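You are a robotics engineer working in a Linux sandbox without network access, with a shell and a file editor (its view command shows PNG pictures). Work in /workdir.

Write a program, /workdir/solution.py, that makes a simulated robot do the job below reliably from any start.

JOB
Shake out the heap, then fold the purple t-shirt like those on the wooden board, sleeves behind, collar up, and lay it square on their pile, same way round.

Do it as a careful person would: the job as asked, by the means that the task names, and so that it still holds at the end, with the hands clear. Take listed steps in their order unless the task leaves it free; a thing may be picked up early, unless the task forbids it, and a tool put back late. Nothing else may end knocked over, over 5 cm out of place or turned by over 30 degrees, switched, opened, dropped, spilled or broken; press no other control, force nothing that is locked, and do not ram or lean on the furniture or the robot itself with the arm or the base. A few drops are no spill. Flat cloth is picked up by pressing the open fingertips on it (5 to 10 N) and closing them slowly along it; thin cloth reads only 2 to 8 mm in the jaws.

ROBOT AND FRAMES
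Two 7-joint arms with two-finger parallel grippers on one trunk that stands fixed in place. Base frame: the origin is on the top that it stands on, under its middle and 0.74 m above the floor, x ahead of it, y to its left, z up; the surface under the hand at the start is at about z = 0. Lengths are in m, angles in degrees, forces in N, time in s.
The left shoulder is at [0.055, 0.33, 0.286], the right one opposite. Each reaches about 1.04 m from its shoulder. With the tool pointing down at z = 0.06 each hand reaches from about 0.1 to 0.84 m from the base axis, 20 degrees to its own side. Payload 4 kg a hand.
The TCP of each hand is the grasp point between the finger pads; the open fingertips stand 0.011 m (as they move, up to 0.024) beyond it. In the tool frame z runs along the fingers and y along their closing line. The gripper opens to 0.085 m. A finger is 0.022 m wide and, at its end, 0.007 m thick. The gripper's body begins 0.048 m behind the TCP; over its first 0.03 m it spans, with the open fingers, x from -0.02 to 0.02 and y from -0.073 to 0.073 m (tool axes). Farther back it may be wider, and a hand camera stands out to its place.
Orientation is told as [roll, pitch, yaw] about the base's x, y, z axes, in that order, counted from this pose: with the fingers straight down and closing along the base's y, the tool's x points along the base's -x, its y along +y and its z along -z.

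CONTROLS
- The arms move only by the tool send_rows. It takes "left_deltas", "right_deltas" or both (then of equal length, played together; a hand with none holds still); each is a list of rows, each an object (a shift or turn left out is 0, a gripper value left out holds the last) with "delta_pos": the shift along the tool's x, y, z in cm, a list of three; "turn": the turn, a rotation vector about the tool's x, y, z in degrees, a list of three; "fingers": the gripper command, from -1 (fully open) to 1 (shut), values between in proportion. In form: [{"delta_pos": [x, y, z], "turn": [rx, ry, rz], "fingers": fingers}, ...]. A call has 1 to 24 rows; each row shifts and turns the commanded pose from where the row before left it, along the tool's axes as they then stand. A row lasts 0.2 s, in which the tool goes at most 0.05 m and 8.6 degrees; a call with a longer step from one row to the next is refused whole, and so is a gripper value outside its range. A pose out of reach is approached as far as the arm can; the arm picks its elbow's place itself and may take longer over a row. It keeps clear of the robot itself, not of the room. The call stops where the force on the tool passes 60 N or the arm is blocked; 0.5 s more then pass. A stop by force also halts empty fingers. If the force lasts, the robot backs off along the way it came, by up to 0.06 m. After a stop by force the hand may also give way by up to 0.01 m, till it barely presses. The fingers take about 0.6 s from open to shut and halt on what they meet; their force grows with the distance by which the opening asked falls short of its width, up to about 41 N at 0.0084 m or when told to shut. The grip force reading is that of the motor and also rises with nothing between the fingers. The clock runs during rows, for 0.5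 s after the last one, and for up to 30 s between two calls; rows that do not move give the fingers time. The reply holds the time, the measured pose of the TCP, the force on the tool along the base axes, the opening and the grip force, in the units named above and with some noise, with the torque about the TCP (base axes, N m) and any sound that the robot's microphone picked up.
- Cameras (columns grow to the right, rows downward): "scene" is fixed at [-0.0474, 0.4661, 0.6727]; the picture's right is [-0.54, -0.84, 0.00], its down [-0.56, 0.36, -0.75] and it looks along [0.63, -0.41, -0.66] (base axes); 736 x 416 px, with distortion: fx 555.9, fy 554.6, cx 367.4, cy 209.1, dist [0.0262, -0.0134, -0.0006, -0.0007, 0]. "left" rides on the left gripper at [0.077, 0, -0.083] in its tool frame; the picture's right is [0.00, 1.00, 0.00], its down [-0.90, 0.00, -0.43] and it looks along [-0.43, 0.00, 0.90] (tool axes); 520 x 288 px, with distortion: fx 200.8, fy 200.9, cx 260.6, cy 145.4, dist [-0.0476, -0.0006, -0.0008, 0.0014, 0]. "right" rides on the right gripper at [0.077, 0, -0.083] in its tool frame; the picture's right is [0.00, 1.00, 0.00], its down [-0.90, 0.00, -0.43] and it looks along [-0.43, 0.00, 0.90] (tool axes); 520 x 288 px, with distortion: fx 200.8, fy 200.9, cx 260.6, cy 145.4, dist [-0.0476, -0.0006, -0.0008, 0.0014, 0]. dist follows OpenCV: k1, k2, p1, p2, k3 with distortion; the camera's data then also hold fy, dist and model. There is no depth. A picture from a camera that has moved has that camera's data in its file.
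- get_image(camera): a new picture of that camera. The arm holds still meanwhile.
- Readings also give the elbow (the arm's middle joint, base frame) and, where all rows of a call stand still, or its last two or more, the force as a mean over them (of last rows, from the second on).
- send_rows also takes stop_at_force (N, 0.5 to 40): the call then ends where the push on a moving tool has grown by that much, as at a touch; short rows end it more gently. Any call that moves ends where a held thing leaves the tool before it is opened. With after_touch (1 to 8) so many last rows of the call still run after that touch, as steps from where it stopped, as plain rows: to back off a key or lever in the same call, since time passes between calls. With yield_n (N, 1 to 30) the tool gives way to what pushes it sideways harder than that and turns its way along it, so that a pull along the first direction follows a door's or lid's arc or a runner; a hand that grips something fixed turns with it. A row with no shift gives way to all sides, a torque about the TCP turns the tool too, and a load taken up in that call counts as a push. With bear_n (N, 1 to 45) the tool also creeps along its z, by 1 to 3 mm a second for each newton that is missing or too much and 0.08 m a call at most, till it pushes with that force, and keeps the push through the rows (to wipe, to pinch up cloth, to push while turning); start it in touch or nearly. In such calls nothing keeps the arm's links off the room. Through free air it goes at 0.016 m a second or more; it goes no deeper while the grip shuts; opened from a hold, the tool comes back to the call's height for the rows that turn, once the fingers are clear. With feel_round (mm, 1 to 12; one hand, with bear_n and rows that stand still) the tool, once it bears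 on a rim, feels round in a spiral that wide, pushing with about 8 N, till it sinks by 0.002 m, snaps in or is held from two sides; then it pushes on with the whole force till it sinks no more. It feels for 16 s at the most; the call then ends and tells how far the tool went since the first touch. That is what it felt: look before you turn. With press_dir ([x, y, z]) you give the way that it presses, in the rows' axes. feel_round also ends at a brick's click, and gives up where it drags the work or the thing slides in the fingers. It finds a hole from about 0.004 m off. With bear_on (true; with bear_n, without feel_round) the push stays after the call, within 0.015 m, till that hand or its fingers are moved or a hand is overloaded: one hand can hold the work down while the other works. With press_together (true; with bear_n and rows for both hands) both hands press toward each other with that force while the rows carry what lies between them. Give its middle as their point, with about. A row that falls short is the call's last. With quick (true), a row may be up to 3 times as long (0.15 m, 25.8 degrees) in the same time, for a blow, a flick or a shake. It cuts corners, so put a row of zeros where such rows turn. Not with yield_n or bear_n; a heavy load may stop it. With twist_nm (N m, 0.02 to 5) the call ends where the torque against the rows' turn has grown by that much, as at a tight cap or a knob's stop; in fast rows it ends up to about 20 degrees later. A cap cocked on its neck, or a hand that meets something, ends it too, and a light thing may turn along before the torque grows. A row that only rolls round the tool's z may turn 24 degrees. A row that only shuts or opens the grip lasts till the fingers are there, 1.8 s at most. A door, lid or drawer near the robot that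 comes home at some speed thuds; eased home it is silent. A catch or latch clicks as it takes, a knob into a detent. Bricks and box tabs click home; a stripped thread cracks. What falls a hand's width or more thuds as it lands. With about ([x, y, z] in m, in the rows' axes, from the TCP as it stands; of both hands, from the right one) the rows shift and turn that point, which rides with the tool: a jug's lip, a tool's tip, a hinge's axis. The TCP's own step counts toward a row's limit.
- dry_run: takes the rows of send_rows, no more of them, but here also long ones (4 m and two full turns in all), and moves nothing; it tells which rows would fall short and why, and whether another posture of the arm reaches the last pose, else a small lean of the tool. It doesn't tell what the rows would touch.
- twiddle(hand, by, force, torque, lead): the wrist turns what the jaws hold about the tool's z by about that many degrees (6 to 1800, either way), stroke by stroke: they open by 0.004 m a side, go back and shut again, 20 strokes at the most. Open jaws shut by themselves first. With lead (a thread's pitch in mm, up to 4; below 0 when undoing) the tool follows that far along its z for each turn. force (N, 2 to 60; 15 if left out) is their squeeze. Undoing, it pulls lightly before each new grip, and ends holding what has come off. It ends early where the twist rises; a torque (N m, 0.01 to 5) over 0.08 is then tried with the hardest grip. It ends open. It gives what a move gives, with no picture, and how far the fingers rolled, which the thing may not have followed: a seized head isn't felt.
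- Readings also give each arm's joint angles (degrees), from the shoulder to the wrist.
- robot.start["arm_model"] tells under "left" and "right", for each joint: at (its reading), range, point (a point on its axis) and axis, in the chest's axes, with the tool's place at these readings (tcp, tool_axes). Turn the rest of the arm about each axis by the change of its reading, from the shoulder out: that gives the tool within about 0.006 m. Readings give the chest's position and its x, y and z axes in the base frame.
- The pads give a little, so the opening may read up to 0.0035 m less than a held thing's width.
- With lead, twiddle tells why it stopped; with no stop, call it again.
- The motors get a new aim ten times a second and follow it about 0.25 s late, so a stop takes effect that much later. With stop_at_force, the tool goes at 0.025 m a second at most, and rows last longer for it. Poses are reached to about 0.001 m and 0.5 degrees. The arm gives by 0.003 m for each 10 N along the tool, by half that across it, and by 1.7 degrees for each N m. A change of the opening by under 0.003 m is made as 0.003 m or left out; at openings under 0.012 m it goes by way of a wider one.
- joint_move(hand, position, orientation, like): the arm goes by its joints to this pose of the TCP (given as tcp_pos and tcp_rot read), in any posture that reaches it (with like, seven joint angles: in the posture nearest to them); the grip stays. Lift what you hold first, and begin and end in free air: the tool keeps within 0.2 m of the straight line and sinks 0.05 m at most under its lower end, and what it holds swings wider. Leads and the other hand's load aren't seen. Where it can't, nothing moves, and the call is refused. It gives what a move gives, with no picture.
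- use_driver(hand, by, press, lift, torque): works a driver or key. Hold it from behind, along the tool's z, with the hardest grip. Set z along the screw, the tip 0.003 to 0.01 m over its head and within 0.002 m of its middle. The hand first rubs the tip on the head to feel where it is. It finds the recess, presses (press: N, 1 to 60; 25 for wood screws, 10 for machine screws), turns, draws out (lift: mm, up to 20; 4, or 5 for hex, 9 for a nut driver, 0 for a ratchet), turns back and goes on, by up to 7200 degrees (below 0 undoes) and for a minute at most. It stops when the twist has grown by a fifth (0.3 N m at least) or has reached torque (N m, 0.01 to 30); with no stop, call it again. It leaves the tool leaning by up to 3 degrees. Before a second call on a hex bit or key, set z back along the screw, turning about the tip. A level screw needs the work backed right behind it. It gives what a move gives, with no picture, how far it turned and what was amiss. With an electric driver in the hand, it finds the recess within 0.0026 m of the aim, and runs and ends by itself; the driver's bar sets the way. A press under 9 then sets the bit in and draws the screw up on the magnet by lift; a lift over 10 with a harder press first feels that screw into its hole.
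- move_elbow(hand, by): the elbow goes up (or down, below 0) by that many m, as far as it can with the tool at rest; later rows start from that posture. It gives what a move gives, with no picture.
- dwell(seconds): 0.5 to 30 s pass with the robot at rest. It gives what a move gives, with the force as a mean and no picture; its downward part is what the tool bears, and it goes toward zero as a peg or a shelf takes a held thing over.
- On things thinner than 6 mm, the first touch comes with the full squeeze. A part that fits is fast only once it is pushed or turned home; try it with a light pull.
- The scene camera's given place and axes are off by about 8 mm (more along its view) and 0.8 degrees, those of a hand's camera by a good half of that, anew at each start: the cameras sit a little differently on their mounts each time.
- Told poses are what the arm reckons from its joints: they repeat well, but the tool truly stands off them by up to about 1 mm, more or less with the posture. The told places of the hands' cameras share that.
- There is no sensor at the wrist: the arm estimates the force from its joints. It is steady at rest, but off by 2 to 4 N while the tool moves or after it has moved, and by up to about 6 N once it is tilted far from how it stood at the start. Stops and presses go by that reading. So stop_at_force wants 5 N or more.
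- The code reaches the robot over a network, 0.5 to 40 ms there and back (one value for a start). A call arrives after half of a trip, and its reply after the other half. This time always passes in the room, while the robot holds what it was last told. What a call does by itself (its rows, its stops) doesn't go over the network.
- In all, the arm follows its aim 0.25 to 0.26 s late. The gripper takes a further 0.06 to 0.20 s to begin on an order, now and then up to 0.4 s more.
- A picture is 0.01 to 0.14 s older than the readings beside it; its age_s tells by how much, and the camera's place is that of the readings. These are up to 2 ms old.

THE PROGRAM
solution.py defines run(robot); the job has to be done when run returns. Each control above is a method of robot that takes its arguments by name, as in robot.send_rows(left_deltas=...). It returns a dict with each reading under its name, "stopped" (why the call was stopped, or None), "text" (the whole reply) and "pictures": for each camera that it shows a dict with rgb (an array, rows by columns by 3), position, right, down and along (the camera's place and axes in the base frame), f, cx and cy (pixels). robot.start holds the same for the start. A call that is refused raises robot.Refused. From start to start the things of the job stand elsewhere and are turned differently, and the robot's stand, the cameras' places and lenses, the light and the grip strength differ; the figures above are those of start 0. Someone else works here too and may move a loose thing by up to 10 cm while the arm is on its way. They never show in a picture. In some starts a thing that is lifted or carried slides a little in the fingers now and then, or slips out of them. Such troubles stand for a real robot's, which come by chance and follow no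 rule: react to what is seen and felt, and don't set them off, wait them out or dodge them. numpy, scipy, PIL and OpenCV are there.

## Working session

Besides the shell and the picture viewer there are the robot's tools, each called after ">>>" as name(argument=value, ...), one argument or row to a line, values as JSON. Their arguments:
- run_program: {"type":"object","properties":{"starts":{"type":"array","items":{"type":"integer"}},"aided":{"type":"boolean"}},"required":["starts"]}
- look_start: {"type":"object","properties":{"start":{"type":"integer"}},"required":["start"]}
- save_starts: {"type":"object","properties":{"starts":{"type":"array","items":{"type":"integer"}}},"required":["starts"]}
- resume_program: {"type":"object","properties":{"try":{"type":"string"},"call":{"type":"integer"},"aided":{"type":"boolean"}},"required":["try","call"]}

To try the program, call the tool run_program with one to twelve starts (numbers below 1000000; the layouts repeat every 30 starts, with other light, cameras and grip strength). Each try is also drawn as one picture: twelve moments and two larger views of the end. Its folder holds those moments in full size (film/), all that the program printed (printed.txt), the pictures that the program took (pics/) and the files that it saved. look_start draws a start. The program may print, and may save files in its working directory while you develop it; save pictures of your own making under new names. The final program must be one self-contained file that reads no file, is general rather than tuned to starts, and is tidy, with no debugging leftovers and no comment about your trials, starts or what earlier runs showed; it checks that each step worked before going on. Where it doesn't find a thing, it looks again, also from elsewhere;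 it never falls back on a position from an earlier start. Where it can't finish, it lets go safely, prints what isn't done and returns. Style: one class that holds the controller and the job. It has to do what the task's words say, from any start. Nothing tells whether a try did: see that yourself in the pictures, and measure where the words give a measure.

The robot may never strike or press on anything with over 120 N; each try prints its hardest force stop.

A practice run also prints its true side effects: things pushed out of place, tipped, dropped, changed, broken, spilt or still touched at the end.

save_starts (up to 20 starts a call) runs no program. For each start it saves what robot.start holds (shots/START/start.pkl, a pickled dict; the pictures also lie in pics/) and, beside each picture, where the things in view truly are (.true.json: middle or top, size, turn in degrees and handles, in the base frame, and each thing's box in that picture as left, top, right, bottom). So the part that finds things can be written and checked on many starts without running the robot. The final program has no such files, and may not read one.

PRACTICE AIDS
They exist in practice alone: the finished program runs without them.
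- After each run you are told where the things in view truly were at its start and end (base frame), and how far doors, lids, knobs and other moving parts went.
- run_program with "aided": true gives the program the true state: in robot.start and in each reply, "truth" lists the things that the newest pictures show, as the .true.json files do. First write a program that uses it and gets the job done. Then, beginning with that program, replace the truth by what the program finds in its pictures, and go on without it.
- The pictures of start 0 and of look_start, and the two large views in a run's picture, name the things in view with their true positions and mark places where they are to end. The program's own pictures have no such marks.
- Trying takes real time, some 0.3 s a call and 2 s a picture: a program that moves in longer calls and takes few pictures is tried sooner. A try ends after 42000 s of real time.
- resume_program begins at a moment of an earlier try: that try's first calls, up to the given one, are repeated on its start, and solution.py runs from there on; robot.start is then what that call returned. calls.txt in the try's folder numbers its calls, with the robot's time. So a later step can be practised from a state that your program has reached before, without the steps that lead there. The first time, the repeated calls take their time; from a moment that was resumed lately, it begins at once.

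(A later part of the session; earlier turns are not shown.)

```bash
cd /workdir && cat dev/dbg.py dev/j.py dev/e14.py dev/b.sh dev/f.sh dev/pl.py dev/top.py dev/see.py dev/mont.py
```

```text
# ---- dev harness
FAKE=bool(__import__('os').environ.get('FAKE'))
import time as _time, json as _json, pickle as _pickle
np.set_printoptions(precision=3,suppress=True,linewidth=200)
_ARM={'arm_model': {'left': {'at': [-94.68, -24.51, -62.26, 112.91, -21.89, 79.83, -141.24], 'range': [[-175.0, 175.0], [-126.0, 126.0], [-175.0, 175.0], [2.0, 145.0], [-175.0, 175.0], [-117.0, 117.0], [-175.0, 175.0]], 'point': [[0.06, 0.33, -0.1283], [0.0546, 0.3296, 0.0], [0.0554, 0.2421, 0.1915], [0.0659, 0.1502, 0.3806], [0.2293, 0.2738, 0.3415], [0.3107, 0.339, 0.3228], [0.3108, 0.3389, 0.1553]], 'axis': [[0.0, 0.0, -1.0], [-0.9967, -0.0816, 0.0], [0.0338, -0.4134, 0.9099], [-0.5297, 0.7646, 0.3671], [0.7675, 0.6163, -0.1763], [-0.6261, 0.7798, 0.0002], [0.0001, 0.0003, -1.0]], 'slides': [False, False, False, False, False, False, False], 'tcp': [0.3108, 0.3389, 0.0133], 'tool_axes': [[-1.0, -0.0001, -0.0001], [-0.0001, 1.0, 0.0003], [0.0001, 0.0003, -1.0]]}, 'right': {'at': [51.75, 26.92, 0.88, 74.52, -0.41, 78.53, 129.1], 'range': [[-175.0, 175.0], [-126.0, 126.0], [-175.0, 175.0], [2.0, 145.0], [-175.0, 175.0], [-117.0, 117.0], [-175.0, 175.0]], 'point': [[0.06, -0.33, -0.1283], [0.0642, -0.3333, 0.0], [0.1282, -0.2625, 0.1876], [0.1822, -0.1837, 0.3752], [0.3061, -0.0211, 0.3338], [0.3715, 0.0595, 0.3127], [0.3714, 0.0597, 0.1453]], 'axis': [[0.0, 0.0, 1.0], [-0.7853, 0.6191, 0.0], [-0.2803, -0.3556, -0.8916], [-0.7768, 0.6297, -0.0069], [-0.6183, -0.7605, 0.1984], [-0.7759, 0.6308, 0.0001], [-0.0002, -0.0004, 1.0]], 'slides': [False, False, False, False, False, False, False], 'tcp': [0.3714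, 0.0598, 0.0032], 'tool_axes': [[-1.0, 0.0003, -0.0002], [0.0003, 1.0, 0.0004], [0.0002, 0.0004, -1.0]]}}, 'chest axes': [[1.0, -0.0002, 0.0], [0.0002, 1.0, 0.0], [0.0, 0.0, 1.0]], 'chest position': [0.0, -0.0, 0.286]}
class Rob:
    def __init__(s,r,n0=0):
        s.r=r; s.Refused=r.Refused; s.start=dict(r.start); s.n=n0; s.t0=_time.time(); s.job=None; s.truth=r.start.get('truth'); s.quiet=False
        if 'arm_model' not in s.start or s.start['time_s']>0: s.start.update(_ARM)
    def __getattr__(s,name):
        def f(**kw):
            L=getattr(s.r,name)(**kw); s.n+=1; j=s.job; T=j.to_table if j else np.eye(3)
            if name=='get_image':
                s.truth=L.get('truth') or s.truth; msg=''
                for t in L.get('truth') or []:
                    if 'own_corners' in t: msg=f"own {(np.array(t['own_corners'])@T.T).round(3).tolist()} neck {(T@t['neck']).round(3)} open {t['lies_open']}"
                print(f"#{s.n} pic {kw['camera']}",msg); return L
            hs=[h for h in HANDS if h+'_deltas' in kw or kw.get('hand')==h]
            ex=' '.join(l for l in L['text'].split('\n') if 'reach' in l or 'sound' in l or 'heard' in l)
            if not s.quiet or ex or L['stopped']: print(f"#{s.n} t{L['time_s']} rt{_time.time()-s.t0:.0f} {name[:4]}",*[f"{h[0]}{T@L[h+'_tcp_pos']} q{np.round(L[h+'_joint angles']).astype(int).tolist()} Fz{L[h+'_wrist_force'][2]} w{L[h+'_grip_width']}" for h in hs],L['stopped'] or '',ex)
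            return L
        return f
class Dev(ShirtFolder):
    def __init__(s,robot,walls=None,n0=0):
        s.fixed=walls; r=Rob(robot,n0); super().__init__(r); r.job=s
    def find_corner(s):
        if s.fixed is not None: return turn(45*UP),np.array(s.fixed)
        T,w=super().find_corner(); print('walls',w,azimuth(T[:,0])); return T,w
    def plan(s,*a,**k):
        t=_time.process_time(); s.tried=[]
        try: return super().plan(*a,**k)
        finally:
            b=min(s.tried,key=lambda r:(max(r[0],.6),r[1])); s.flaws=b[2]
            print('  plan flaw %.2f cost %.0f tries %d'%(b[0],b[1],len(s.tried)),f'in {_time.process_time()-t:.1f}s',why(s) if b[0]>.75 else '')
    def path_terms(s,Q,t):
        r=super().path_terms(Q,t); s.stash=r[1][0],r[0][0]; return r
    def sim(s,h,q,poses):
        q=q[None]
        for p,R in poses:
            for _ in range(2):
                tip,tool,_,J=s.forward(h,q); e=np.hstack([p-tip,np.radians(turn_of(R@tool.transpose(0,2,1)))])
                q=q+np.degrees(np.linalg.pinv(J[0].T)@e[0])
        return q[0]
    def send(s,rows,*a,**k):
        pred={}
        for h,r in rows.items():
            kn=[s.aim[h]]+list(r); pred[h]=s.sim(h,s.joints(h),[(a_[0]+(b[0]-a_[0])*t,turn(turn_of(b[1]@a_[1].T)*t)@a_[1]) for a_,b in zip(kn,kn[1:]) for t in (.25,.5,.75,1)])
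        ok=super().send(rows,*a,**k)
        for h in rows:
            d=s.joints(h)-pred[h]
            if np.abs(d).max()>3: print('  ctrl off',h,d.round())
        return ok
    def refine(s,Q,t,slip=12.):
        r=super().refine(Q,t,slip)
        if slip<12: print('  mended %.2f'%r[2])
        else: s.tried.append((r[2],r[1],s.stash))
        return r
    def true(s):
        t=[t for t in s.robot.truth if 'own_corners' in t][0]
        return np.array(t['own_corners'])@s.to_table.T,s.to_table@t['neck'],s.to_table@t['centre']
V=lambda *a:np.array(a,float)

import sys as _sys, traceback as _tb, os as _os
def run(robot):
    if not _os.environ.get('FAKE'): _sys.stdout=open('log.txt','w',buffering=1)
    try: exp(robot)
    except Exception as e:
        print(''.join(_tb.format_exception(e)[-4:])); _sys.__stdout__.write('ERR %r\n'%e)
_LAY={0.311:0,0.3567:1,0.2557:2,0.2924:3,0.2492:4,0.3289:5,0.4042:6,0.307:7,0.2041:8,0.2354:9,0.2643:10,0.2322:11,0.3621:12,0.2457:13,0.2537:14,0.2822:15,0.2154:16,0.2437:17,0.3123:18,0.2339:19}
def layout(robot): return _LAY[min(_LAY,key=lambda k:abs(k-robot.start['left_tcp_pos'][0]))]
_PILES={0:(-.323,-.239,-115),1:(-.23,-.138,-120),2:(-.381,-.341,-141),5:(-.264,-.25,-141),6:(-.229,-.127,-124),7:(-.307,-.239,-128),8:(-.381,-.271,-125),9:(-.398,-.305,-144),10:(-.334,-.318,-122),17:(-.392,-.324,-134),3:(-.413,-.376,-136)}
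def pile_of(L):
    x,y,a=_PILES[L]; return turn(45*UP)@V(x,y,.047),a+135.
def why(c):
    fl,fa=c.flaws; k=fl[2:].argmax()+2; n=(fa.shape[1]-70)//2
    names=['p']*3+['R']*6+['rwall']*19+['lwall']*19+['post']*19+['table']*18+['self']*10+['lim']*7+['nat']*2+['q6']+['floor']*19+['up']+['sing']*3+['q4']
    names=['L'+x for x in names]+['R'+x for x in names]+['arms']*19+['col']*30+['brush']*20+['span','slope','Ltwy','Ltwz','Rtwy','Rtwz']
    o=np.argsort(-np.abs(fa[k]))[:4]; return f'knot {k//3}/{len(fl)//3} '+' '.join(f'{names[i]}{i-names.index(names[i])}:{fa[k,i]:.1f}' for i in o)
class Job(Dev):
    def survey(s):
        r=super().survey(); s.snap(); return r
    def snap(s):
        if not FAKE: s.picture('scene')
    def shake(s,*a,**k):
        super().shake(*a,**k); s.snap()
    def take(s,spots,*a,**k):
        print('TAKE',{h:(p.round(3).tolist(),round(r)) for h,(p,r) in spots.items()}); super().take(spots,*a,**k)
    def plan(s,*a,**k):
        super().plan(*a,**k)
        if _os.environ.get('V'):
            for i in np.cumsum(s.route[2])-1: print('     ',s.route[0][i].round().astype(int))
    def play(s,*a,**k):
        super().play(*a,**k)
        if not FAKE and s.holders:
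            if s.aim['left'][0][1]<-.1: s.picture('left'); s.picture('right')
            elif k.get('ease'): s.snap()
    def find_end(s,*a):
        r=super().find_end(*a); print('END',r[0],azimuth(r[1]),r[2]); return r
    def find_pile(s):
        r=super().find_pile(); print('PILE',r.middle,azimuth(r.up),r.length,r.width); return r
if FAKE:
    class Job(Job):
        def holds(s,h): return True
        def shape(s,*a): return Shape(None,None,None,np.ones(3),None)
        def find_tip(s,sh,way=None):
            if way is None: return s.to_table@s.robot.truth[0]['own_corners'][2],toward(-10)
            return (V(.09,.31,0),toward(155)) if way[1]>0 else (V(.08,s.lane(0,0)[1]+.05,0),toward(190))
        def find_hem(s,sh): return [(s.bay(.15,k*.235,0),toward(225-45*k)) for k in (1,-1)]
        def find_end(s,sh,m,i): return s.lane(s.walls[0]-(.09 if i[0]<0 else .412),0),i,.47
        def measure_packet(s,sh):
            L=layout(s.robot); pc,pa=pile_of(L) if L in _PILES else (V(-.05,s.walls[1]-.96,.047),0)
            return Packet(pc,toward(pa),.35,.28)
def exp(robot):
    c=Job(robot); print('STEP shake'); c.shake_out(None); print('STEP hem'); c.insist(c.fold_hem_up); print('STEP turn'); c.insist(c.turn_face_up)
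    print('STEP pile'); pile=c.find_pile(); print('STEP carry'); c.insist(c.fold_onto_pile,pile); print('STEP look'); c.go({'left':Goal(V(-.35,0,.45),down(0),.05,90,40,40,0.,True)}); c.view_pile(pile.middle)
#!/bin/bash
# b.sh            -> final solution ; b.sh dev/eN.py -> dev build
cd /workdir
if [ $# -eq 0 ]; then cat src/*.py > solution.py; else cat src/[0-8]*.py dev/dbg.py "$@" > solution.py; fi
python3 -c "import ast;ast.parse(open('solution.py').read())"
#!/bin/bash
# f.sh L... : fake-run solution.py, summary (flaw/cost of each plan; cheap plans hidden)
export OMP_NUM_THREADS=1 OPENBLAS_NUM_THREADS=1; cd /workdir
one(){ echo "L$1 $(python3 dev/fake.py $1 2>&1 | awk '/^STEP/{printf " |%s",$2} /plan flaw/{if($5>45||$3>.5){printf " %s/%s",$3,$5; if($7>1)printf "x%s",$7; if(NF>9)printf " [%s %s %s]",$11,$12,$13}} /mended/{if($2>.8)printf " m%s",$2} /^(ERR|NOTE)/{printf " %s",$0}' | cut -c1-420)"; }
export -f one; printf '%s\n' "$@" | xargs -P2 -I{} bash -c 'one {}'
# pl.py RUN START... : list picture files with their step, e.g. used as $(python3 dev/pl.py 019 0 -s hem -c left -n 0)
import sys,glob,re,argparse
a=argparse.ArgumentParser(); a.add_argument('run'); a.add_argument('starts',nargs='+'); a.add_argument('-p',nargs='*',default=[])
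a=a.parse_args()
for s in a.starts:
    d=f'runs/{a.run}_start{s}'; files=[f for f in sorted(glob.glob(d+'/pics/*.png')) if '/000_' not in f]; step=''; rows=[]
    for l in open(d+'/log.txt'):
        if l.startswith('STEP'): step=l.split()[1]
        m=re.match(r'#\d+ pic (\w+)',l)
        if m and files: rows.append((step,m[1],files.pop(0)))
    if not a.p: print(s,' '.join(f"{st}:{f.split('/')[-1][:-4]}" for st,c,f in rows))
    for p in a.p:
        st,c,n=p.split(':'); r=[f for x,y,f in rows if x==st and y.startswith(c)]
        try: print(r[int(n)])
        except IndexError: pass
import sys,json,numpy as np,cv2
from PIL import Image
g={}; exec(open('/workdir/src/00_head.py').read(),g); globals().update(g)
T=turn(45*UP)
def load(png,T=T):
    d=json.load(open(png[:-4]+'.json')); d={k:(np.array(v) if isinstance(v,list) else v) for k,v in d.items()}
    d['rgb']=np.array(Image.open(png).convert('RGB'))
    for k in ('position','right','down','along'): d[k]=T@d[k]
    return d
def top(c,z=.004,x=(-.15,.56),y=(-.2,.6),res=.0015,grid=True):
    xs=np.arange(x[0],x[1],res); ys=np.arange(y[1],y[0],-res); A,B=np.meshgrid(xs,ys)
    uv=project(c,np.stack([A,B,A*0+z],-1)).astype(np.float32)
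    im=cv2.remap(c['rgb'],uv[...,0],uv[...,1],cv2.INTER_CUBIC)
    if grid:
        for a in np.arange(-1,1,.1):
            i=int(round((a-x[0])/res)); j=int(round((y[1]-a)/res))
            if 0<=i<im.shape[1]: im[::3,i]=(0,255,255); cv2.putText(im,'%.1f'%a,(i+2,12),0,.4,(255,255,0))
            if 0<=j<im.shape[0]: im[j,::3]=(0,255,255); cv2.putText(im,'%.1f'%a,(2,j-2),0,.4,(255,255,0))
    return im
if __name__=='__main__':
    import os
    kw=eval('dict(%s)'%os.environ.get('K','')); n=int(os.environ.get('C',3))
    ims=[top(load(f),**kw) for f in sys.argv[1:]]
    for im,f in zip(ims,sys.argv[1:]): cv2.putText(im,f.split('/')[-3][4:]+' '+f.split('/')[-1][:-4],(30,im.shape[0]-6),0,.45,(255,255,255))
    ims+=[ims[0]*0]*(-len(ims)%min(n,len(ims)))
    Image.fromarray(np.vstack([np.hstack(ims[i:i+n]) for i in range(0,len(ims),n)])).save('/workdir/pics/t.png')
# see.py pngs... : draw outline + features -> pics/t.png
import sys,os; sys.path.insert(0,'/workdir/dev')
from top import *
import glob
src=''.join(open(f).read() for f in sorted(glob.glob('/workdir/src/[0-8]*.py'))); exec(src,g); globals().update(g)
WALLS={0:(.495,.585),7:(.495,.585),11:(.495,.585),18:(.495,.585),1:(.495,.685),6:(.495,.685),12:(.495,.685),5:(.545,.635),10:(.545,.535),15:(.545,.535),14:(.545,.485)}
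for k in (2,3,4,13): WALLS[k]=(.545,.435)
for k in (8,9,16,17,19): WALLS[k]=(.495,.485)
def job(f):
    c=ShirtFolder.__new__(ShirtFolder); n=[x for x in f.split('/') if 'start' in x or x.isdigit()][0].split('start')[-1]
    c.walls=np.array(WALLS.get(int(n)%30,(.495,.585))); return c
if __name__=='__main__':
    kw=dict(x=(-.15,.56),y=(-.2,.6),res=.002); kw.update(eval('dict(%s)'%os.environ.get('K',''))); n=int(os.environ.get('C',4)); ims=[]
    for f in sys.argv[1:]:
        c=job(f); p=load(f); im=top(p,**kw); s=c.shape(p)
        px=lambda q:(int((q[0]-kw['x'][0])/kw['res']),int((kw['y'][1]-q[1])/kw['res']))
        txt=f.split('/')[-3][4:].replace('start','s')+' '+f.split('/')[-1][:-4]
        if s:
            for q,ok in zip(s.line[::3],s.plain[::3]): cv2.circle(im,px(q),0,(0,255,0) if ok else (255,0,0))
            for q,o in c.find_hem(s) or []: cv2.line(im,px(q),px(q+o*.03),(255,0,0),2)
            q,o=c.find_tip(s); cv2.line(im,px(q),px(q+o*.03),(0,0,255),2)
            e,m,u=c.find_collar(s); txt+=' e%.1f'%(e*1000)
            for sg in (1,-1): cv2.polylines(im,[np.array([px(m+sg*x*left_of(u)+y*u) for x,y in TOP_EDGE.T])],False,(255,255,0))
        cv2.putText(im,txt,(30,im.shape[0]-6),0,.45,(255,255,255)); ims.append(im)
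    ims+=[ims[0]*0]*(-len(ims)%min(n,len(ims)))
    Image.fromarray(np.vstack([np.hstack(ims[i:i+n]) for i in range(0,len(ims),n)])).save('/workdir/pics/t.png')
import sys,glob
from PIL import Image, ImageDraw
def mont(files,out,cols=3,w=None):
    ims=[Image.open(f).convert('RGB') for f in files]
    w=w or max(i.width for i in ims)
    ims=[i.resize((w,int(i.height*w/i.width)),Image.LANCZOS) for i in ims]
    h=max(i.height for i in ims)
    W=Image.new('RGB',(w*cols,h*((len(ims)+cols-1)//cols)))
    d=ImageDraw.Draw(W)
    for j,(i,f) in enumerate(zip(ims,files)):
        W.paste(i,((j%cols)*w,(j//cols)*h)); d.text(((j%cols)*w+2,(j//cols)*h+2),f.split('/')[-1][:-4],fill=(255,255,0))
    W.save(out)
if __name__=='__main__':
    mont(sys.argv[3:],'/workdir/pics/m.png',int(sys.argv[1]),int(sys.argv[2]))
```

```bash
cd /workdir && cat dev/fake.py | head -150; for s in 9 10; do echo == $s; tail -25 runs/019_start$s/log.txt | cut -c1-260; done
```

```text
# kinematics-only stand-in to check motion plans
import sys,pickle; sys.path.insert(0,'/workdir/dev')
from lib import *
class Fake:
    class Refused(Exception): pass
    def __init__(s,i=0,q=None):
        s.start=pickle.load(open(f'/workdir/shots/{i}/start.pkl','rb')); s.L=dict(s.start); s.arm={h:Arm(h) for h in HANDS}
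        s.start['truth']=json.load(open(f'/workdir/shots/{i}/pics/000_left.true.json'))['things']
        if q:
            for h in q: s.set(h,np.array(q[h],float))
            s.start.update(s.L)
        s.cmd={h:(np.array(s.L[h+'_tcp_pos']),Rm(*s.L[h+'_tcp_rot'])) for h in HANDS}
    def set(s,h,q):
        t,R,_,_=s.arm[h].fk(q); s.L[h+'_tcp_pos']=list(t); s.L[h+'_tcp_rot']=list(rpy(R)); s.L[h+'_joint angles']=list(q)
    def send_rows(s,left_deltas=None,right_deltas=None,**kw):
        s.L=dict(s.L); s.L['text']=''
        for h,rows in (('left',left_deltas),('right',right_deltas)):
            if not rows: continue
            p,R=s.cmd[h]; q=s.L[h+'_joint angles']
            for r in rows:
                k=3 if kw.get('quick') else 1
                assert np.linalg.norm(r['delta_pos'])<=5*k and np.linalg.norm(r['turn'])<=8.6*k,r
                p=p+R@np.array(r['delta_pos'])/100; R=R@Rot.from_rotvec(np.radians(r['turn'])).as_matrix()
                q,ok=s.arm[h].ik(p,R,q)
                if not ok: s.L['text']='out of reach'; p,R=s.arm[h].fk(q)[:2]; break
            s.cmd[h]=(p,R); s.set(h,q)
        s.L['time_s']=round(s.L['time_s']+.5+.2*len(left_deltas or right_deltas),1)
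        return s.L
    def joint_move(s,hand,position,orientation,like=None):
        q,ok=s.arm[hand].ik(np.array(position),Rm(*orientation),like,200)
        s.L=dict(s.L); s.set(hand,q); s.cmd[hand]=s.arm[hand].fk(q)[:2]; return s.L
    def move_elbow(s,**k): return s.L
    def dwell(s,seconds): return s.L
    def get_image(s,camera): return s.start
if __name__=='__main__':
    import os; os.environ['FAKE']='1'
    g={}; exec(open('/workdir/solution.py').read(),g); g['run'](Fake(int(sys.argv[1]),eval(sys.argv[2]) if len(sys.argv)>2 else None))
== 9
#40 pic scene own [[0.221, 0.438, 0.732], [0.223, -0.013, 0.725], [0.235, -0.011, 0.188], [0.193, 0.408, 0.35]] neck [0.185 0.313 0.179] open 0.11
#41 t85.7 rt995 send l[0.42  0.411 0.284] q[43, 26, 9, 84, 9, 42, 77] Fz0.3 w0.0037 r[ 0.422 -0.027  0.285] q[-32, -29, -41, 129, 2, 57, 84] Fz-0.3 w0.0025  
#42 pic scene own [[0.425, 0.441, 0.256], [0.421, -0.02, 0.254], [0.185, -0.013, 0.003], [0.304, 0.424, 0.015]] neck [0.166 0.291 0.006] open 0.38
#43 t88.5 rt1024 send l[0.218 0.409 0.126] q[53, 42, 16, 91, 14, 68, 63] Fz0.2 w0.0031 r[ 0.2   -0.024  0.129] q[-45, -48, -94, 129, -30, 65, 47] Fz-1.2 w0.0025  
#44 pic scene own [[0.196, 0.439, 0.108], [0.202, -0.019, 0.097], [0.185, -0.013, 0.003], [0.304, 0.424, 0.013]] neck [0.165 0.291 0.004] open 0.36
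#45 t90.0 rt1037 send l[0.218 0.409 0.125] q[53, 42, 16, 91, 14, 67, 62] Fz0.3 w0.0304 r[ 0.201 -0.023  0.129] q[-45, -48, -95, 129, -30, 65, 47] Fz-1.1 w0.0304  
STEP turn
  plan flaw 0.16 cost 15 tries 1 in 0.3s 
#46 t93.1 rt1041 send l[0.121 0.3   0.44 ] q[48, -22, 13, 106, -7, 66, 21] Fz-0.1 w0.0853 r[0.287 0.056 0.441] q[-11, -33, -10, 111, -31, 82, 48] Fz-0.1 w0.0853  
#47 pic left own [[0.169, 0.408, 0.005], [0.175, -0.007, 0.015], [0.183, -0.013, 0.001], [0.304, 0.424, 0.012]] neck [0.165 0.29  0.002] open 0.36
#48 pic right own [[0.169, 0.408, 0.005], [0.175, -0.007, 0.015], [0.183, -0.013, 0.001], [0.304, 0.424, 0.012]] neck [0.165 0.29  0.002] open 0.36
#49 pic scene own [[0.169, 0.408, 0.005], [0.175, -0.007, 0.015], [0.183, -0.013, 0.001], [0.304, 0.424, 0.012]] neck [0.165 0.29  0.002] open 0.36
END [0.45  0.214 0.   ] 177.09303665941928 0.4852114218133376
TAKE {'left': ([0.45, 0.441, 0.0], 267), 'right': ([0.427, -0.012, 0.0], 267)}
  plan flaw 1.48 cost 536 tries 6 in 4.7s knot 12/42 LR2:5.2 Lrwall12:4.9 Rrwall11:4.3 RR2:3.8
  File "solution.py", line 1057, in plan
    super().plan(*a,**k)
    ~~~~~~~~~~~~^^^^^^^^
  File "solution.py", line 999, in plan
    try: return super().plan(*a,**k)
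                ~~~~~~~~~~~~^^^^^^^^
  File "solution.py", line 495, in plan
    raise Setback("there is no room for a move")
<run_path>.Setback: there is no room for a move

== 10
#25 t53.9 rt677 send l[0.225 0.311 0.028] q[34, 41, -10, 109, 16, 34, 17] Fz6.7 w0.0077  
#26 t57.7 rt749 send l[-0.077  0.343  0.67 ] q[17, -46, -6, 81, 9, 88, 68] Fz-2.9 w0.0077 r[ 0.348 -0.079  0.67 ] q[16, -45, -13, 81, 17, 90, -115] Fz-2.6 w0.0044  
#27 t61.0 rt802 send l[-0.077  0.343  0.67 ] q[17, -47, -6, 81, 9, 88, 68] Fz-0.9 w0.0077 r[ 0.348 -0.081  0.67 ] q[16, -46, -12, 81, 17, 90, -114] Fz-2.0 w0.0044  
#28 pic scene own [[-0.062, 0.395, 0.238], [0.272, 0.064, 0.169], [0.363, -0.079, 0.661], [-0.04, 0.34, 0.657]] neck [0.154 0.117 0.484] open 0.15
#29 t65.3 rt876 send l[0.115 0.456 0.125] q[24, 24, 5, 116, 8, 44, 75] Fz1.1 w0.0073 r[0.457 0.112 0.124] q[27, 29, -6, 114, 30, 53, -149] Fz-0.4 w0.0044  
#30 pic scene own [[0.086, 0.49, 0.002], [0.309, 0.091, 0.002], [0.467, 0.101, 0.114], [0.126, 0.437, 0.092]] neck [0.31  0.285 0.017] open 0.23
#31 t66.9 rt898 send l[0.115 0.456 0.125] q[24, 24, 5, 116, 8, 44, 75] Fz0.7 w0.0304 r[0.458 0.112 0.124] q[27, 29, -6, 114, 30, 53, -149] Fz-0.1 w0.0304  
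STEP hem
  plan flaw 0.18 cost 12 tries 1 in 0.3s 
#32 t70.9 rt924 send l[0.122 0.298 0.439] q[33, -21, 3, 107, -12, 66, 24] Fz-0.4 w0.0851 r[0.276 0.054 0.443] q[64, -34, 5, 111, 11, 71, -27] Fz-0.5 w0.0851  
#33 pic left own [[0.085, 0.489, 0.002], [0.309, 0.091, 0.002], [0.489, 0.038, 0.003], [0.11, 0.462, 0.059]] neck [0.31  0.285 0.017] open 0.25
#34 pic right own [[0.085, 0.489, 0.002], [0.309, 0.091, 0.002], [0.489, 0.038, 0.003], [0.11, 0.462, 0.059]] neck [0.31  0.285 0.017] open 0.25
#35 pic scene own [[0.085, 0.489, 0.002], [0.309, 0.091, 0.002], [0.489, 0.038, 0.003], [0.11, 0.462, 0.059]] neck [0.31  0.285 0.017] open 0.25
TAKE {'left': ([0.138, 0.496, 0.0], 182), 'right': ([0.45, 0.198, 0.0], 84)}
  plan flaw 1.12 cost 329 tries 6 in 6.9s knot 35/55 Rp0:3.9 Rp2:-1.9 Rp1:1.5 Rpost8:1.3
  File "solution.py", line 1057, in plan
    super().plan(*a,**k)
    ~~~~~~~~~~~~^^^^^^^^
  File "solution.py", line 999, in plan
    try: return super().plan(*a,**k)
                ~~~~~~~~~~~~^^^^^^^^
  File "solution.py", line 495, in plan
    raise Setback("there is no room for a move")
<run_path>.Setback: there is no room for a move
```

```bash
cd /workdir && python3 dev/pl.py 019 0 1 2 3 5 8 9 10; C=4 python3 dev/see.py $(python3 dev/pl.py 019 0 1 2 3 5 8 9 10 -p hem:l:0)
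```

```text
0 shake:002_left shake:003_right shake:004_scene shake:011_scene shake:013_scene shake:015_left shake:022_scene shake:025_scene shake:028_left shake:035_scene shake:037_scene hem:040_left hem:041_right hem:042_scene hem:049_scene hem:051_scene hem:053_scene turn:057_left turn:058_right turn:059_scene turn:066_scene turn:070_scene pile:075_right carry:077_left carry:078_right carry:079_scene carry:084_scene carry:089_left carry:090_right carry:093_left carry:094_right carry:096_left carry:097_right look:103_right
1 shake:002_left shake:003_right shake:004_scene shake:011_scene shake:013_scene shake:015_left shake:022_scene shake:024_scene shake:027_left shake:034_scene shake:036_scene hem:039_left hem:040_right hem:041_scene hem:048_scene hem:050_scene hem:052_scene turn:055_left turn:056_right turn:058_scene turn:065_scene turn:069_scene pile:074_right carry:076_left carry:077_right carry:078_scene carry:083_scene carry:088_left carry:089_right carry:091_left carry:092_right carry:095_left carry:096_right look:101_right
2 shake:002_left shake:003_right shake:004_scene shake:011_scene shake:013_scene shake:015_left shake:022_scene shake:024_scene shake:027_left shake:034_scene shake:036_scene hem:039_left hem:040_right hem:042_scene hem:049_scene hem:051_scene hem:053_scene turn:057_left turn:058_right turn:059_scene turn:067_left turn:068_right turn:069_scene turn:077_left turn:078_right turn:079_scene
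3 shake:002_left shake:003_right shake:004_scene shake:011_scene shake:013_scene shake:015_left shake:022_scene shake:024_scene shake:027_left shake:034_scene shake:036_scene hem:040_left hem:041_right hem:042_scene
5 shake:002_left shake:003_right shake:004_scene shake:011_scene shake:013_scene shake:015_left shake:022_scene shake:026_scene shake:029_left shake:036_scene shake:038_scene hem:041_left hem:042_right hem:043_scene hem:050_scene hem:052_scene hem:054_scene turn:058_left turn:059_right turn:060_scene turn:066_scene turn:070_scene pile:075_right carry:077_left carry:078_right carry:079_scene carry:084_scene carry:089_left carry:090_right carry:093_left carry:094_right carry:096_left carry:097_right look:103_right
8 shake:002_left shake:003_right shake:004_scene shake:011_scene shake:013_scene shake:015_left shake:022_scene shake:024_scene shake:027_left shake:034_scene shake:036_scene hem:040_left hem:041_right hem:042_scene
9 shake:002_left shake:003_right shake:004_scene shake:011_scene shake:013_scene shake:015_left shake:022_scene shake:024_scene shake:027_left shake:034_scene shake:036_scene hem:039_left hem:040_right hem:041_scene hem:048_scene hem:050_scene hem:052_scene turn:055_left turn:056_right turn:057_scene
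10 shake:002_left shake:003_right shake:004_scene shake:011_scene shake:013_scene shake:015_left shake:022_scene shake:024_scene shake:027_left shake:034_scene shake:036_scene hem:040_left hem:041_right hem:042_scene
```

View /workdir/pics/t.png

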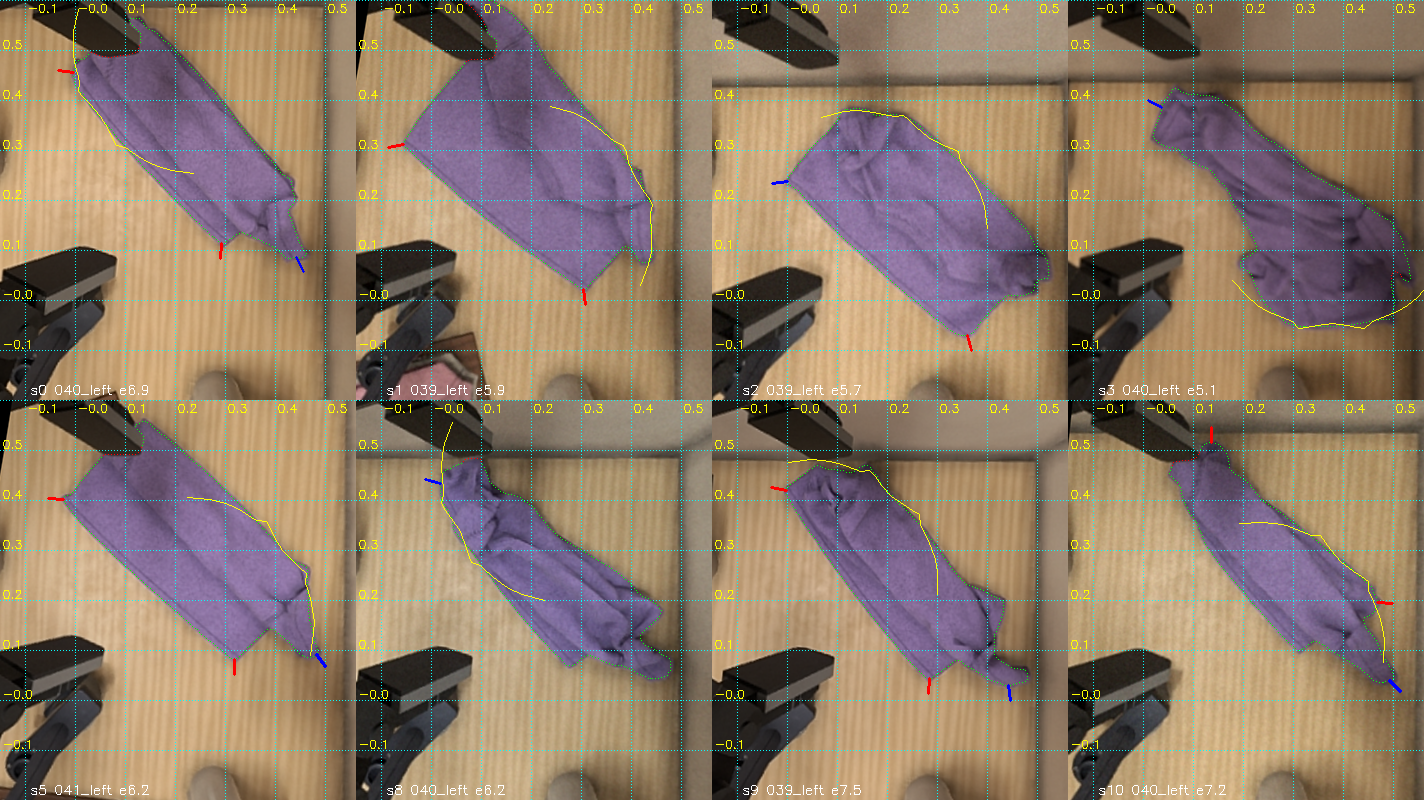

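```bash
cd /workdir && python3 dev/mont.py 4 400 $(python3 dev/pl.py 019 0 1 2 3 5 8 9 10 -p shake:s:5 shake:s:6); cp pics/m.png pics/m1.png; C=4 python3 dev/see.py $(python3 dev/pl.py 019 0 1 2 3 5 8 9 10 -p shake:l:2); for s in 0 1 2 3 5 8 9 10; do echo == $s; awk '/^STEP hem/{exit} /pic scene|TAKE/' runs/019_start$s/log.txt | tail -6 | cut -c1-200; done
```

```text
== 0
TAKE {'left': ([0.255, 0.307, 0.0], 170)}
#18 pic scene own [[-0.109, 0.384, 0.647], [0.036, 0.224, 0.271], [0.342, -0.046, 0.635], [0.042, 0.233, 0.143]] neck [0.265 0.006 0.339] open 0.18
#20 pic scene own [[0.372, 0.51, 0.178], [0.253, 0.307, 0.023], [0.417, 0.065, 0.361], [0.216, 0.322, 0.001]] neck [0.398 0.059 0.06 ] open 0.19
TAKE {'left': ([0.225, 0.341, 0.0], 172)}
#28 pic scene own [[-0.073, 0.373, 0.201], [0.253, 0.047, 0.164], [0.342, -0.046, 0.656], [-0.087, 0.393, 0.649]] neck [0.143 0.152 0.483] open 0.16
#30 pic scene own [[0.005, 0.469, 0.003], [0.29, 0.098, 0.002], [0.434, 0.128, 0.104], [0.08, 0.508, 0.09]] neck [0.248 0.28  0.016] open 0.29
== 1
TAKE {'left': ([0.233, 0.284, 0.0], 165)}
#18 pic scene own [[-0.094, 0.391, 0.632], [0.034, 0.211, 0.259], [0.331, -0.049, 0.644], [-0.001, 0.194, 0.141]] neck [0.255 0.001 0.328] open 0.18
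#20 pic scene own [[0.375, 0.503, 0.155], [0.273, 0.314, 0.008], [0.41, 0.069, 0.373], [0.214, 0.331, 0.001]] neck [0.39  0.053 0.05 ] open 0.2
TAKE {'left': ([0.21, 0.339, 0.0], 160)}
#28 pic scene own [[-0.052, 0.331, 0.127], [0.291, 0.007, 0.149], [0.331, -0.051, 0.664], [-0.085, 0.383, 0.657]] neck [0.1   0.114 0.48 ] open 0.17
#30 pic scene own [[-0.045, 0.311, 0.006], [0.312, 0.022, 0.002], [0.422, 0.135, 0.116], [0.088, 0.561, 0.1]] neck [0.206 0.285 0.008] open 0.42
== 2
TAKE {'left': ([0.195, 0.312, 0.0], 174)}
#18 pic scene own [[-0.034, 0.334, 0.633], [0.082, 0.163, 0.258], [0.387, -0.104, 0.643], [0.103, 0.194, 0.13]] neck [ 0.334 -0.036  0.314] open 0.18
#20 pic scene own [[0.419, 0.362, 0.158], [0.283, 0.168, 0.005], [0.412, -0.07, 0.373], [0.192, 0.183, 0.001]] neck [ 0.39  -0.104  0.04 ] open 0.22
TAKE {'left': ([0.207, 0.187, 0.0], 164)}
#28 pic scene own [[0.007, 0.28, 0.125], [0.346, -0.028, 0.132], [0.386, -0.105, 0.662], [-0.036, 0.323, 0.659]] neck [0.172 0.078 0.483] open 0.15
#30 pic scene own [[-0.003, 0.245, 0.003], [0.346, -0.049, 0.002], [0.46, 0.077, 0.113], [0.139, 0.356, 0.109]] neck [0.242 0.136 0.015] open 0.36
== 3
TAKE {'left': ([0.2, 0.253, 0.0], 147)}
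#18 pic scene own [[-0.031, 0.344, 0.64], [0.111, 0.144, 0.25], [0.397, -0.116, 0.637], [0.034, 0.156, 0.195]] neck [ 0.297 -0.045  0.343] open 0.18
#20 pic scene own [[0.439, 0.369, 0.16], [0.279, 0.127, 0.004], [0.412, -0.085, 0.367], [0.267, 0.206, 0.001]] neck [ 0.395 -0.092  0.064] open 0.19
TAKE {'left': ([0.28, 0.123, 0.0], -164)}
#28 pic scene own [[-0.045, 0.299, 0.203], [-0.031, 0.323, 0.639], [0.394, -0.116, 0.658], [0.236, 0.006, 0.034]] neck [ 0.399 -0.118  0.348] open 0.12
#30 pic scene own [[0.045, 0.392, 0.002], [0.124, 0.359, 0.088], [0.47, 0.062, 0.115], [0.262, 0.04, 0.001]] neck [0.479 0.014 0.02 ] open 0.35
== 5
TAKE {'left': ([0.272, 0.334, 0.0], 159)}
#18 pic scene own [[-0.098, 0.395, 0.64], [0.037, 0.189, 0.259], [0.336, -0.057, 0.643], [-0.012, 0.155, 0.154]] neck [ 0.262 -0.006  0.339] open 0.21
#21 pic scene own [[0.423, 0.508, 0.162], [0.275, 0.289, 0.008], [0.413, 0.062, 0.371], [0.217, 0.31, 0.001]] neck [0.407 0.051 0.066] open 0.24
TAKE {'left': ([0.192, 0.322, 0.0], 169)}
#29 pic scene own [[-0.058, 0.358, 0.167], [0.293, 0.065, 0.167], [0.337, -0.056, 0.662], [-0.072, 0.365, 0.651]] neck [0.133 0.137 0.483] open 0.16
#31 pic scene own [[-0.03, 0.401, 0.002], [0.32, 0.069, 0.002], [0.474, 0.129, 0.118], [0.09, 0.528, 0.095]] neck [0.289 0.319 0.018] open 0.36
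== 8
TAKE {'left': ([0.197, 0.326, 0.0], 172)}
#18 pic scene own [[-0.066, 0.361, 0.638], [0.018, 0.177, 0.276], [0.363, -0.083, 0.644], [0.064, 0.205, 0.14]] neck [ 0.309 -0.005  0.329] open 0.19
#20 pic scene own [[0.373, 0.407, 0.165], [0.233, 0.211, 0.022], [0.408, -0.035, 0.374], [0.209, 0.221, 0.001]] neck [ 0.39  -0.04   0.062] open 0.21
TAKE {'left': ([0.215, 0.238, 0.0], 173)}
#28 pic scene own [[-0.063, 0.37, 0.234], [0.274, 0.071, 0.163], [0.362, -0.083, 0.664], [-0.058, 0.359, 0.653]] neck [0.16  0.123 0.483] open 0.15
#30 pic scene own [[0.022, 0.459, 0.003], [0.274, 0.066, 0.002], [0.415, 0.094, 0.115], [0.11, 0.404, 0.095]] neck [0.279 0.25  0.03 ] open 0.24
== 9
TAKE {'left': ([0.172, 0.258, 0.0], 163)}
#18 pic scene own [[-0.082, 0.372, 0.639], [0.046, 0.197, 0.269], [0.359, -0.078, 0.642], [0.014, 0.182, 0.163]] neck [ 0.279 -0.017  0.329] open 0.19
#20 pic scene own [[0.363, 0.424, 0.171], [0.251, 0.217, 0.008], [0.408, -0.03, 0.373], [0.216, 0.245, 0.001]] neck [ 0.395 -0.036  0.053] open 0.21
TAKE {'left': ([0.226, 0.251, 0.0], 167)}
#28 pic scene own [[-0.066, 0.351, 0.205], [0.279, 0.036, 0.157], [0.359, -0.078, 0.662], [-0.063, 0.361, 0.653]] neck [0.146 0.107 0.48 ] open 0.14
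#30 pic scene own [[-0.011, 0.421, 0.003], [0.276, 0.042, 0.002], [0.413, 0.105, 0.114], [0.105, 0.406, 0.096]] neck [0.256 0.215 0.036] open 0.26
== 10
TAKE {'left': ([0.23, 0.298, 0.0], 164)}
#18 pic scene own [[-0.083, 0.366, 0.645], [0.041, 0.165, 0.256], [0.364, -0.078, 0.639], [0.074, 0.211, 0.153]] neck [ 0.313 -0.003  0.336] open 0.18
#20 pic scene own [[0.419, 0.477, 0.172], [0.215, 0.25, 0.003], [0.419, 0.025, 0.37], [0.244, 0.298, 0.001]] neck [0.387 0.018 0.06 ] open 0.21
TAKE {'left': ([0.223, 0.311, 0.0], 155)}
#28 pic scene own [[-0.062, 0.395, 0.238], [0.272, 0.064, 0.169], [0.363, -0.079, 0.661], [-0.04, 0.34, 0.657]] neck [0.154 0.117 0.484] open 0.15
#30 pic scene own [[0.086, 0.49, 0.002], [0.309, 0.091, 0.002], [0.467, 0.101, 0.114], [0.126, 0.437, 0.092]] neck [0.31  0.285 0.017] open 0.23
```

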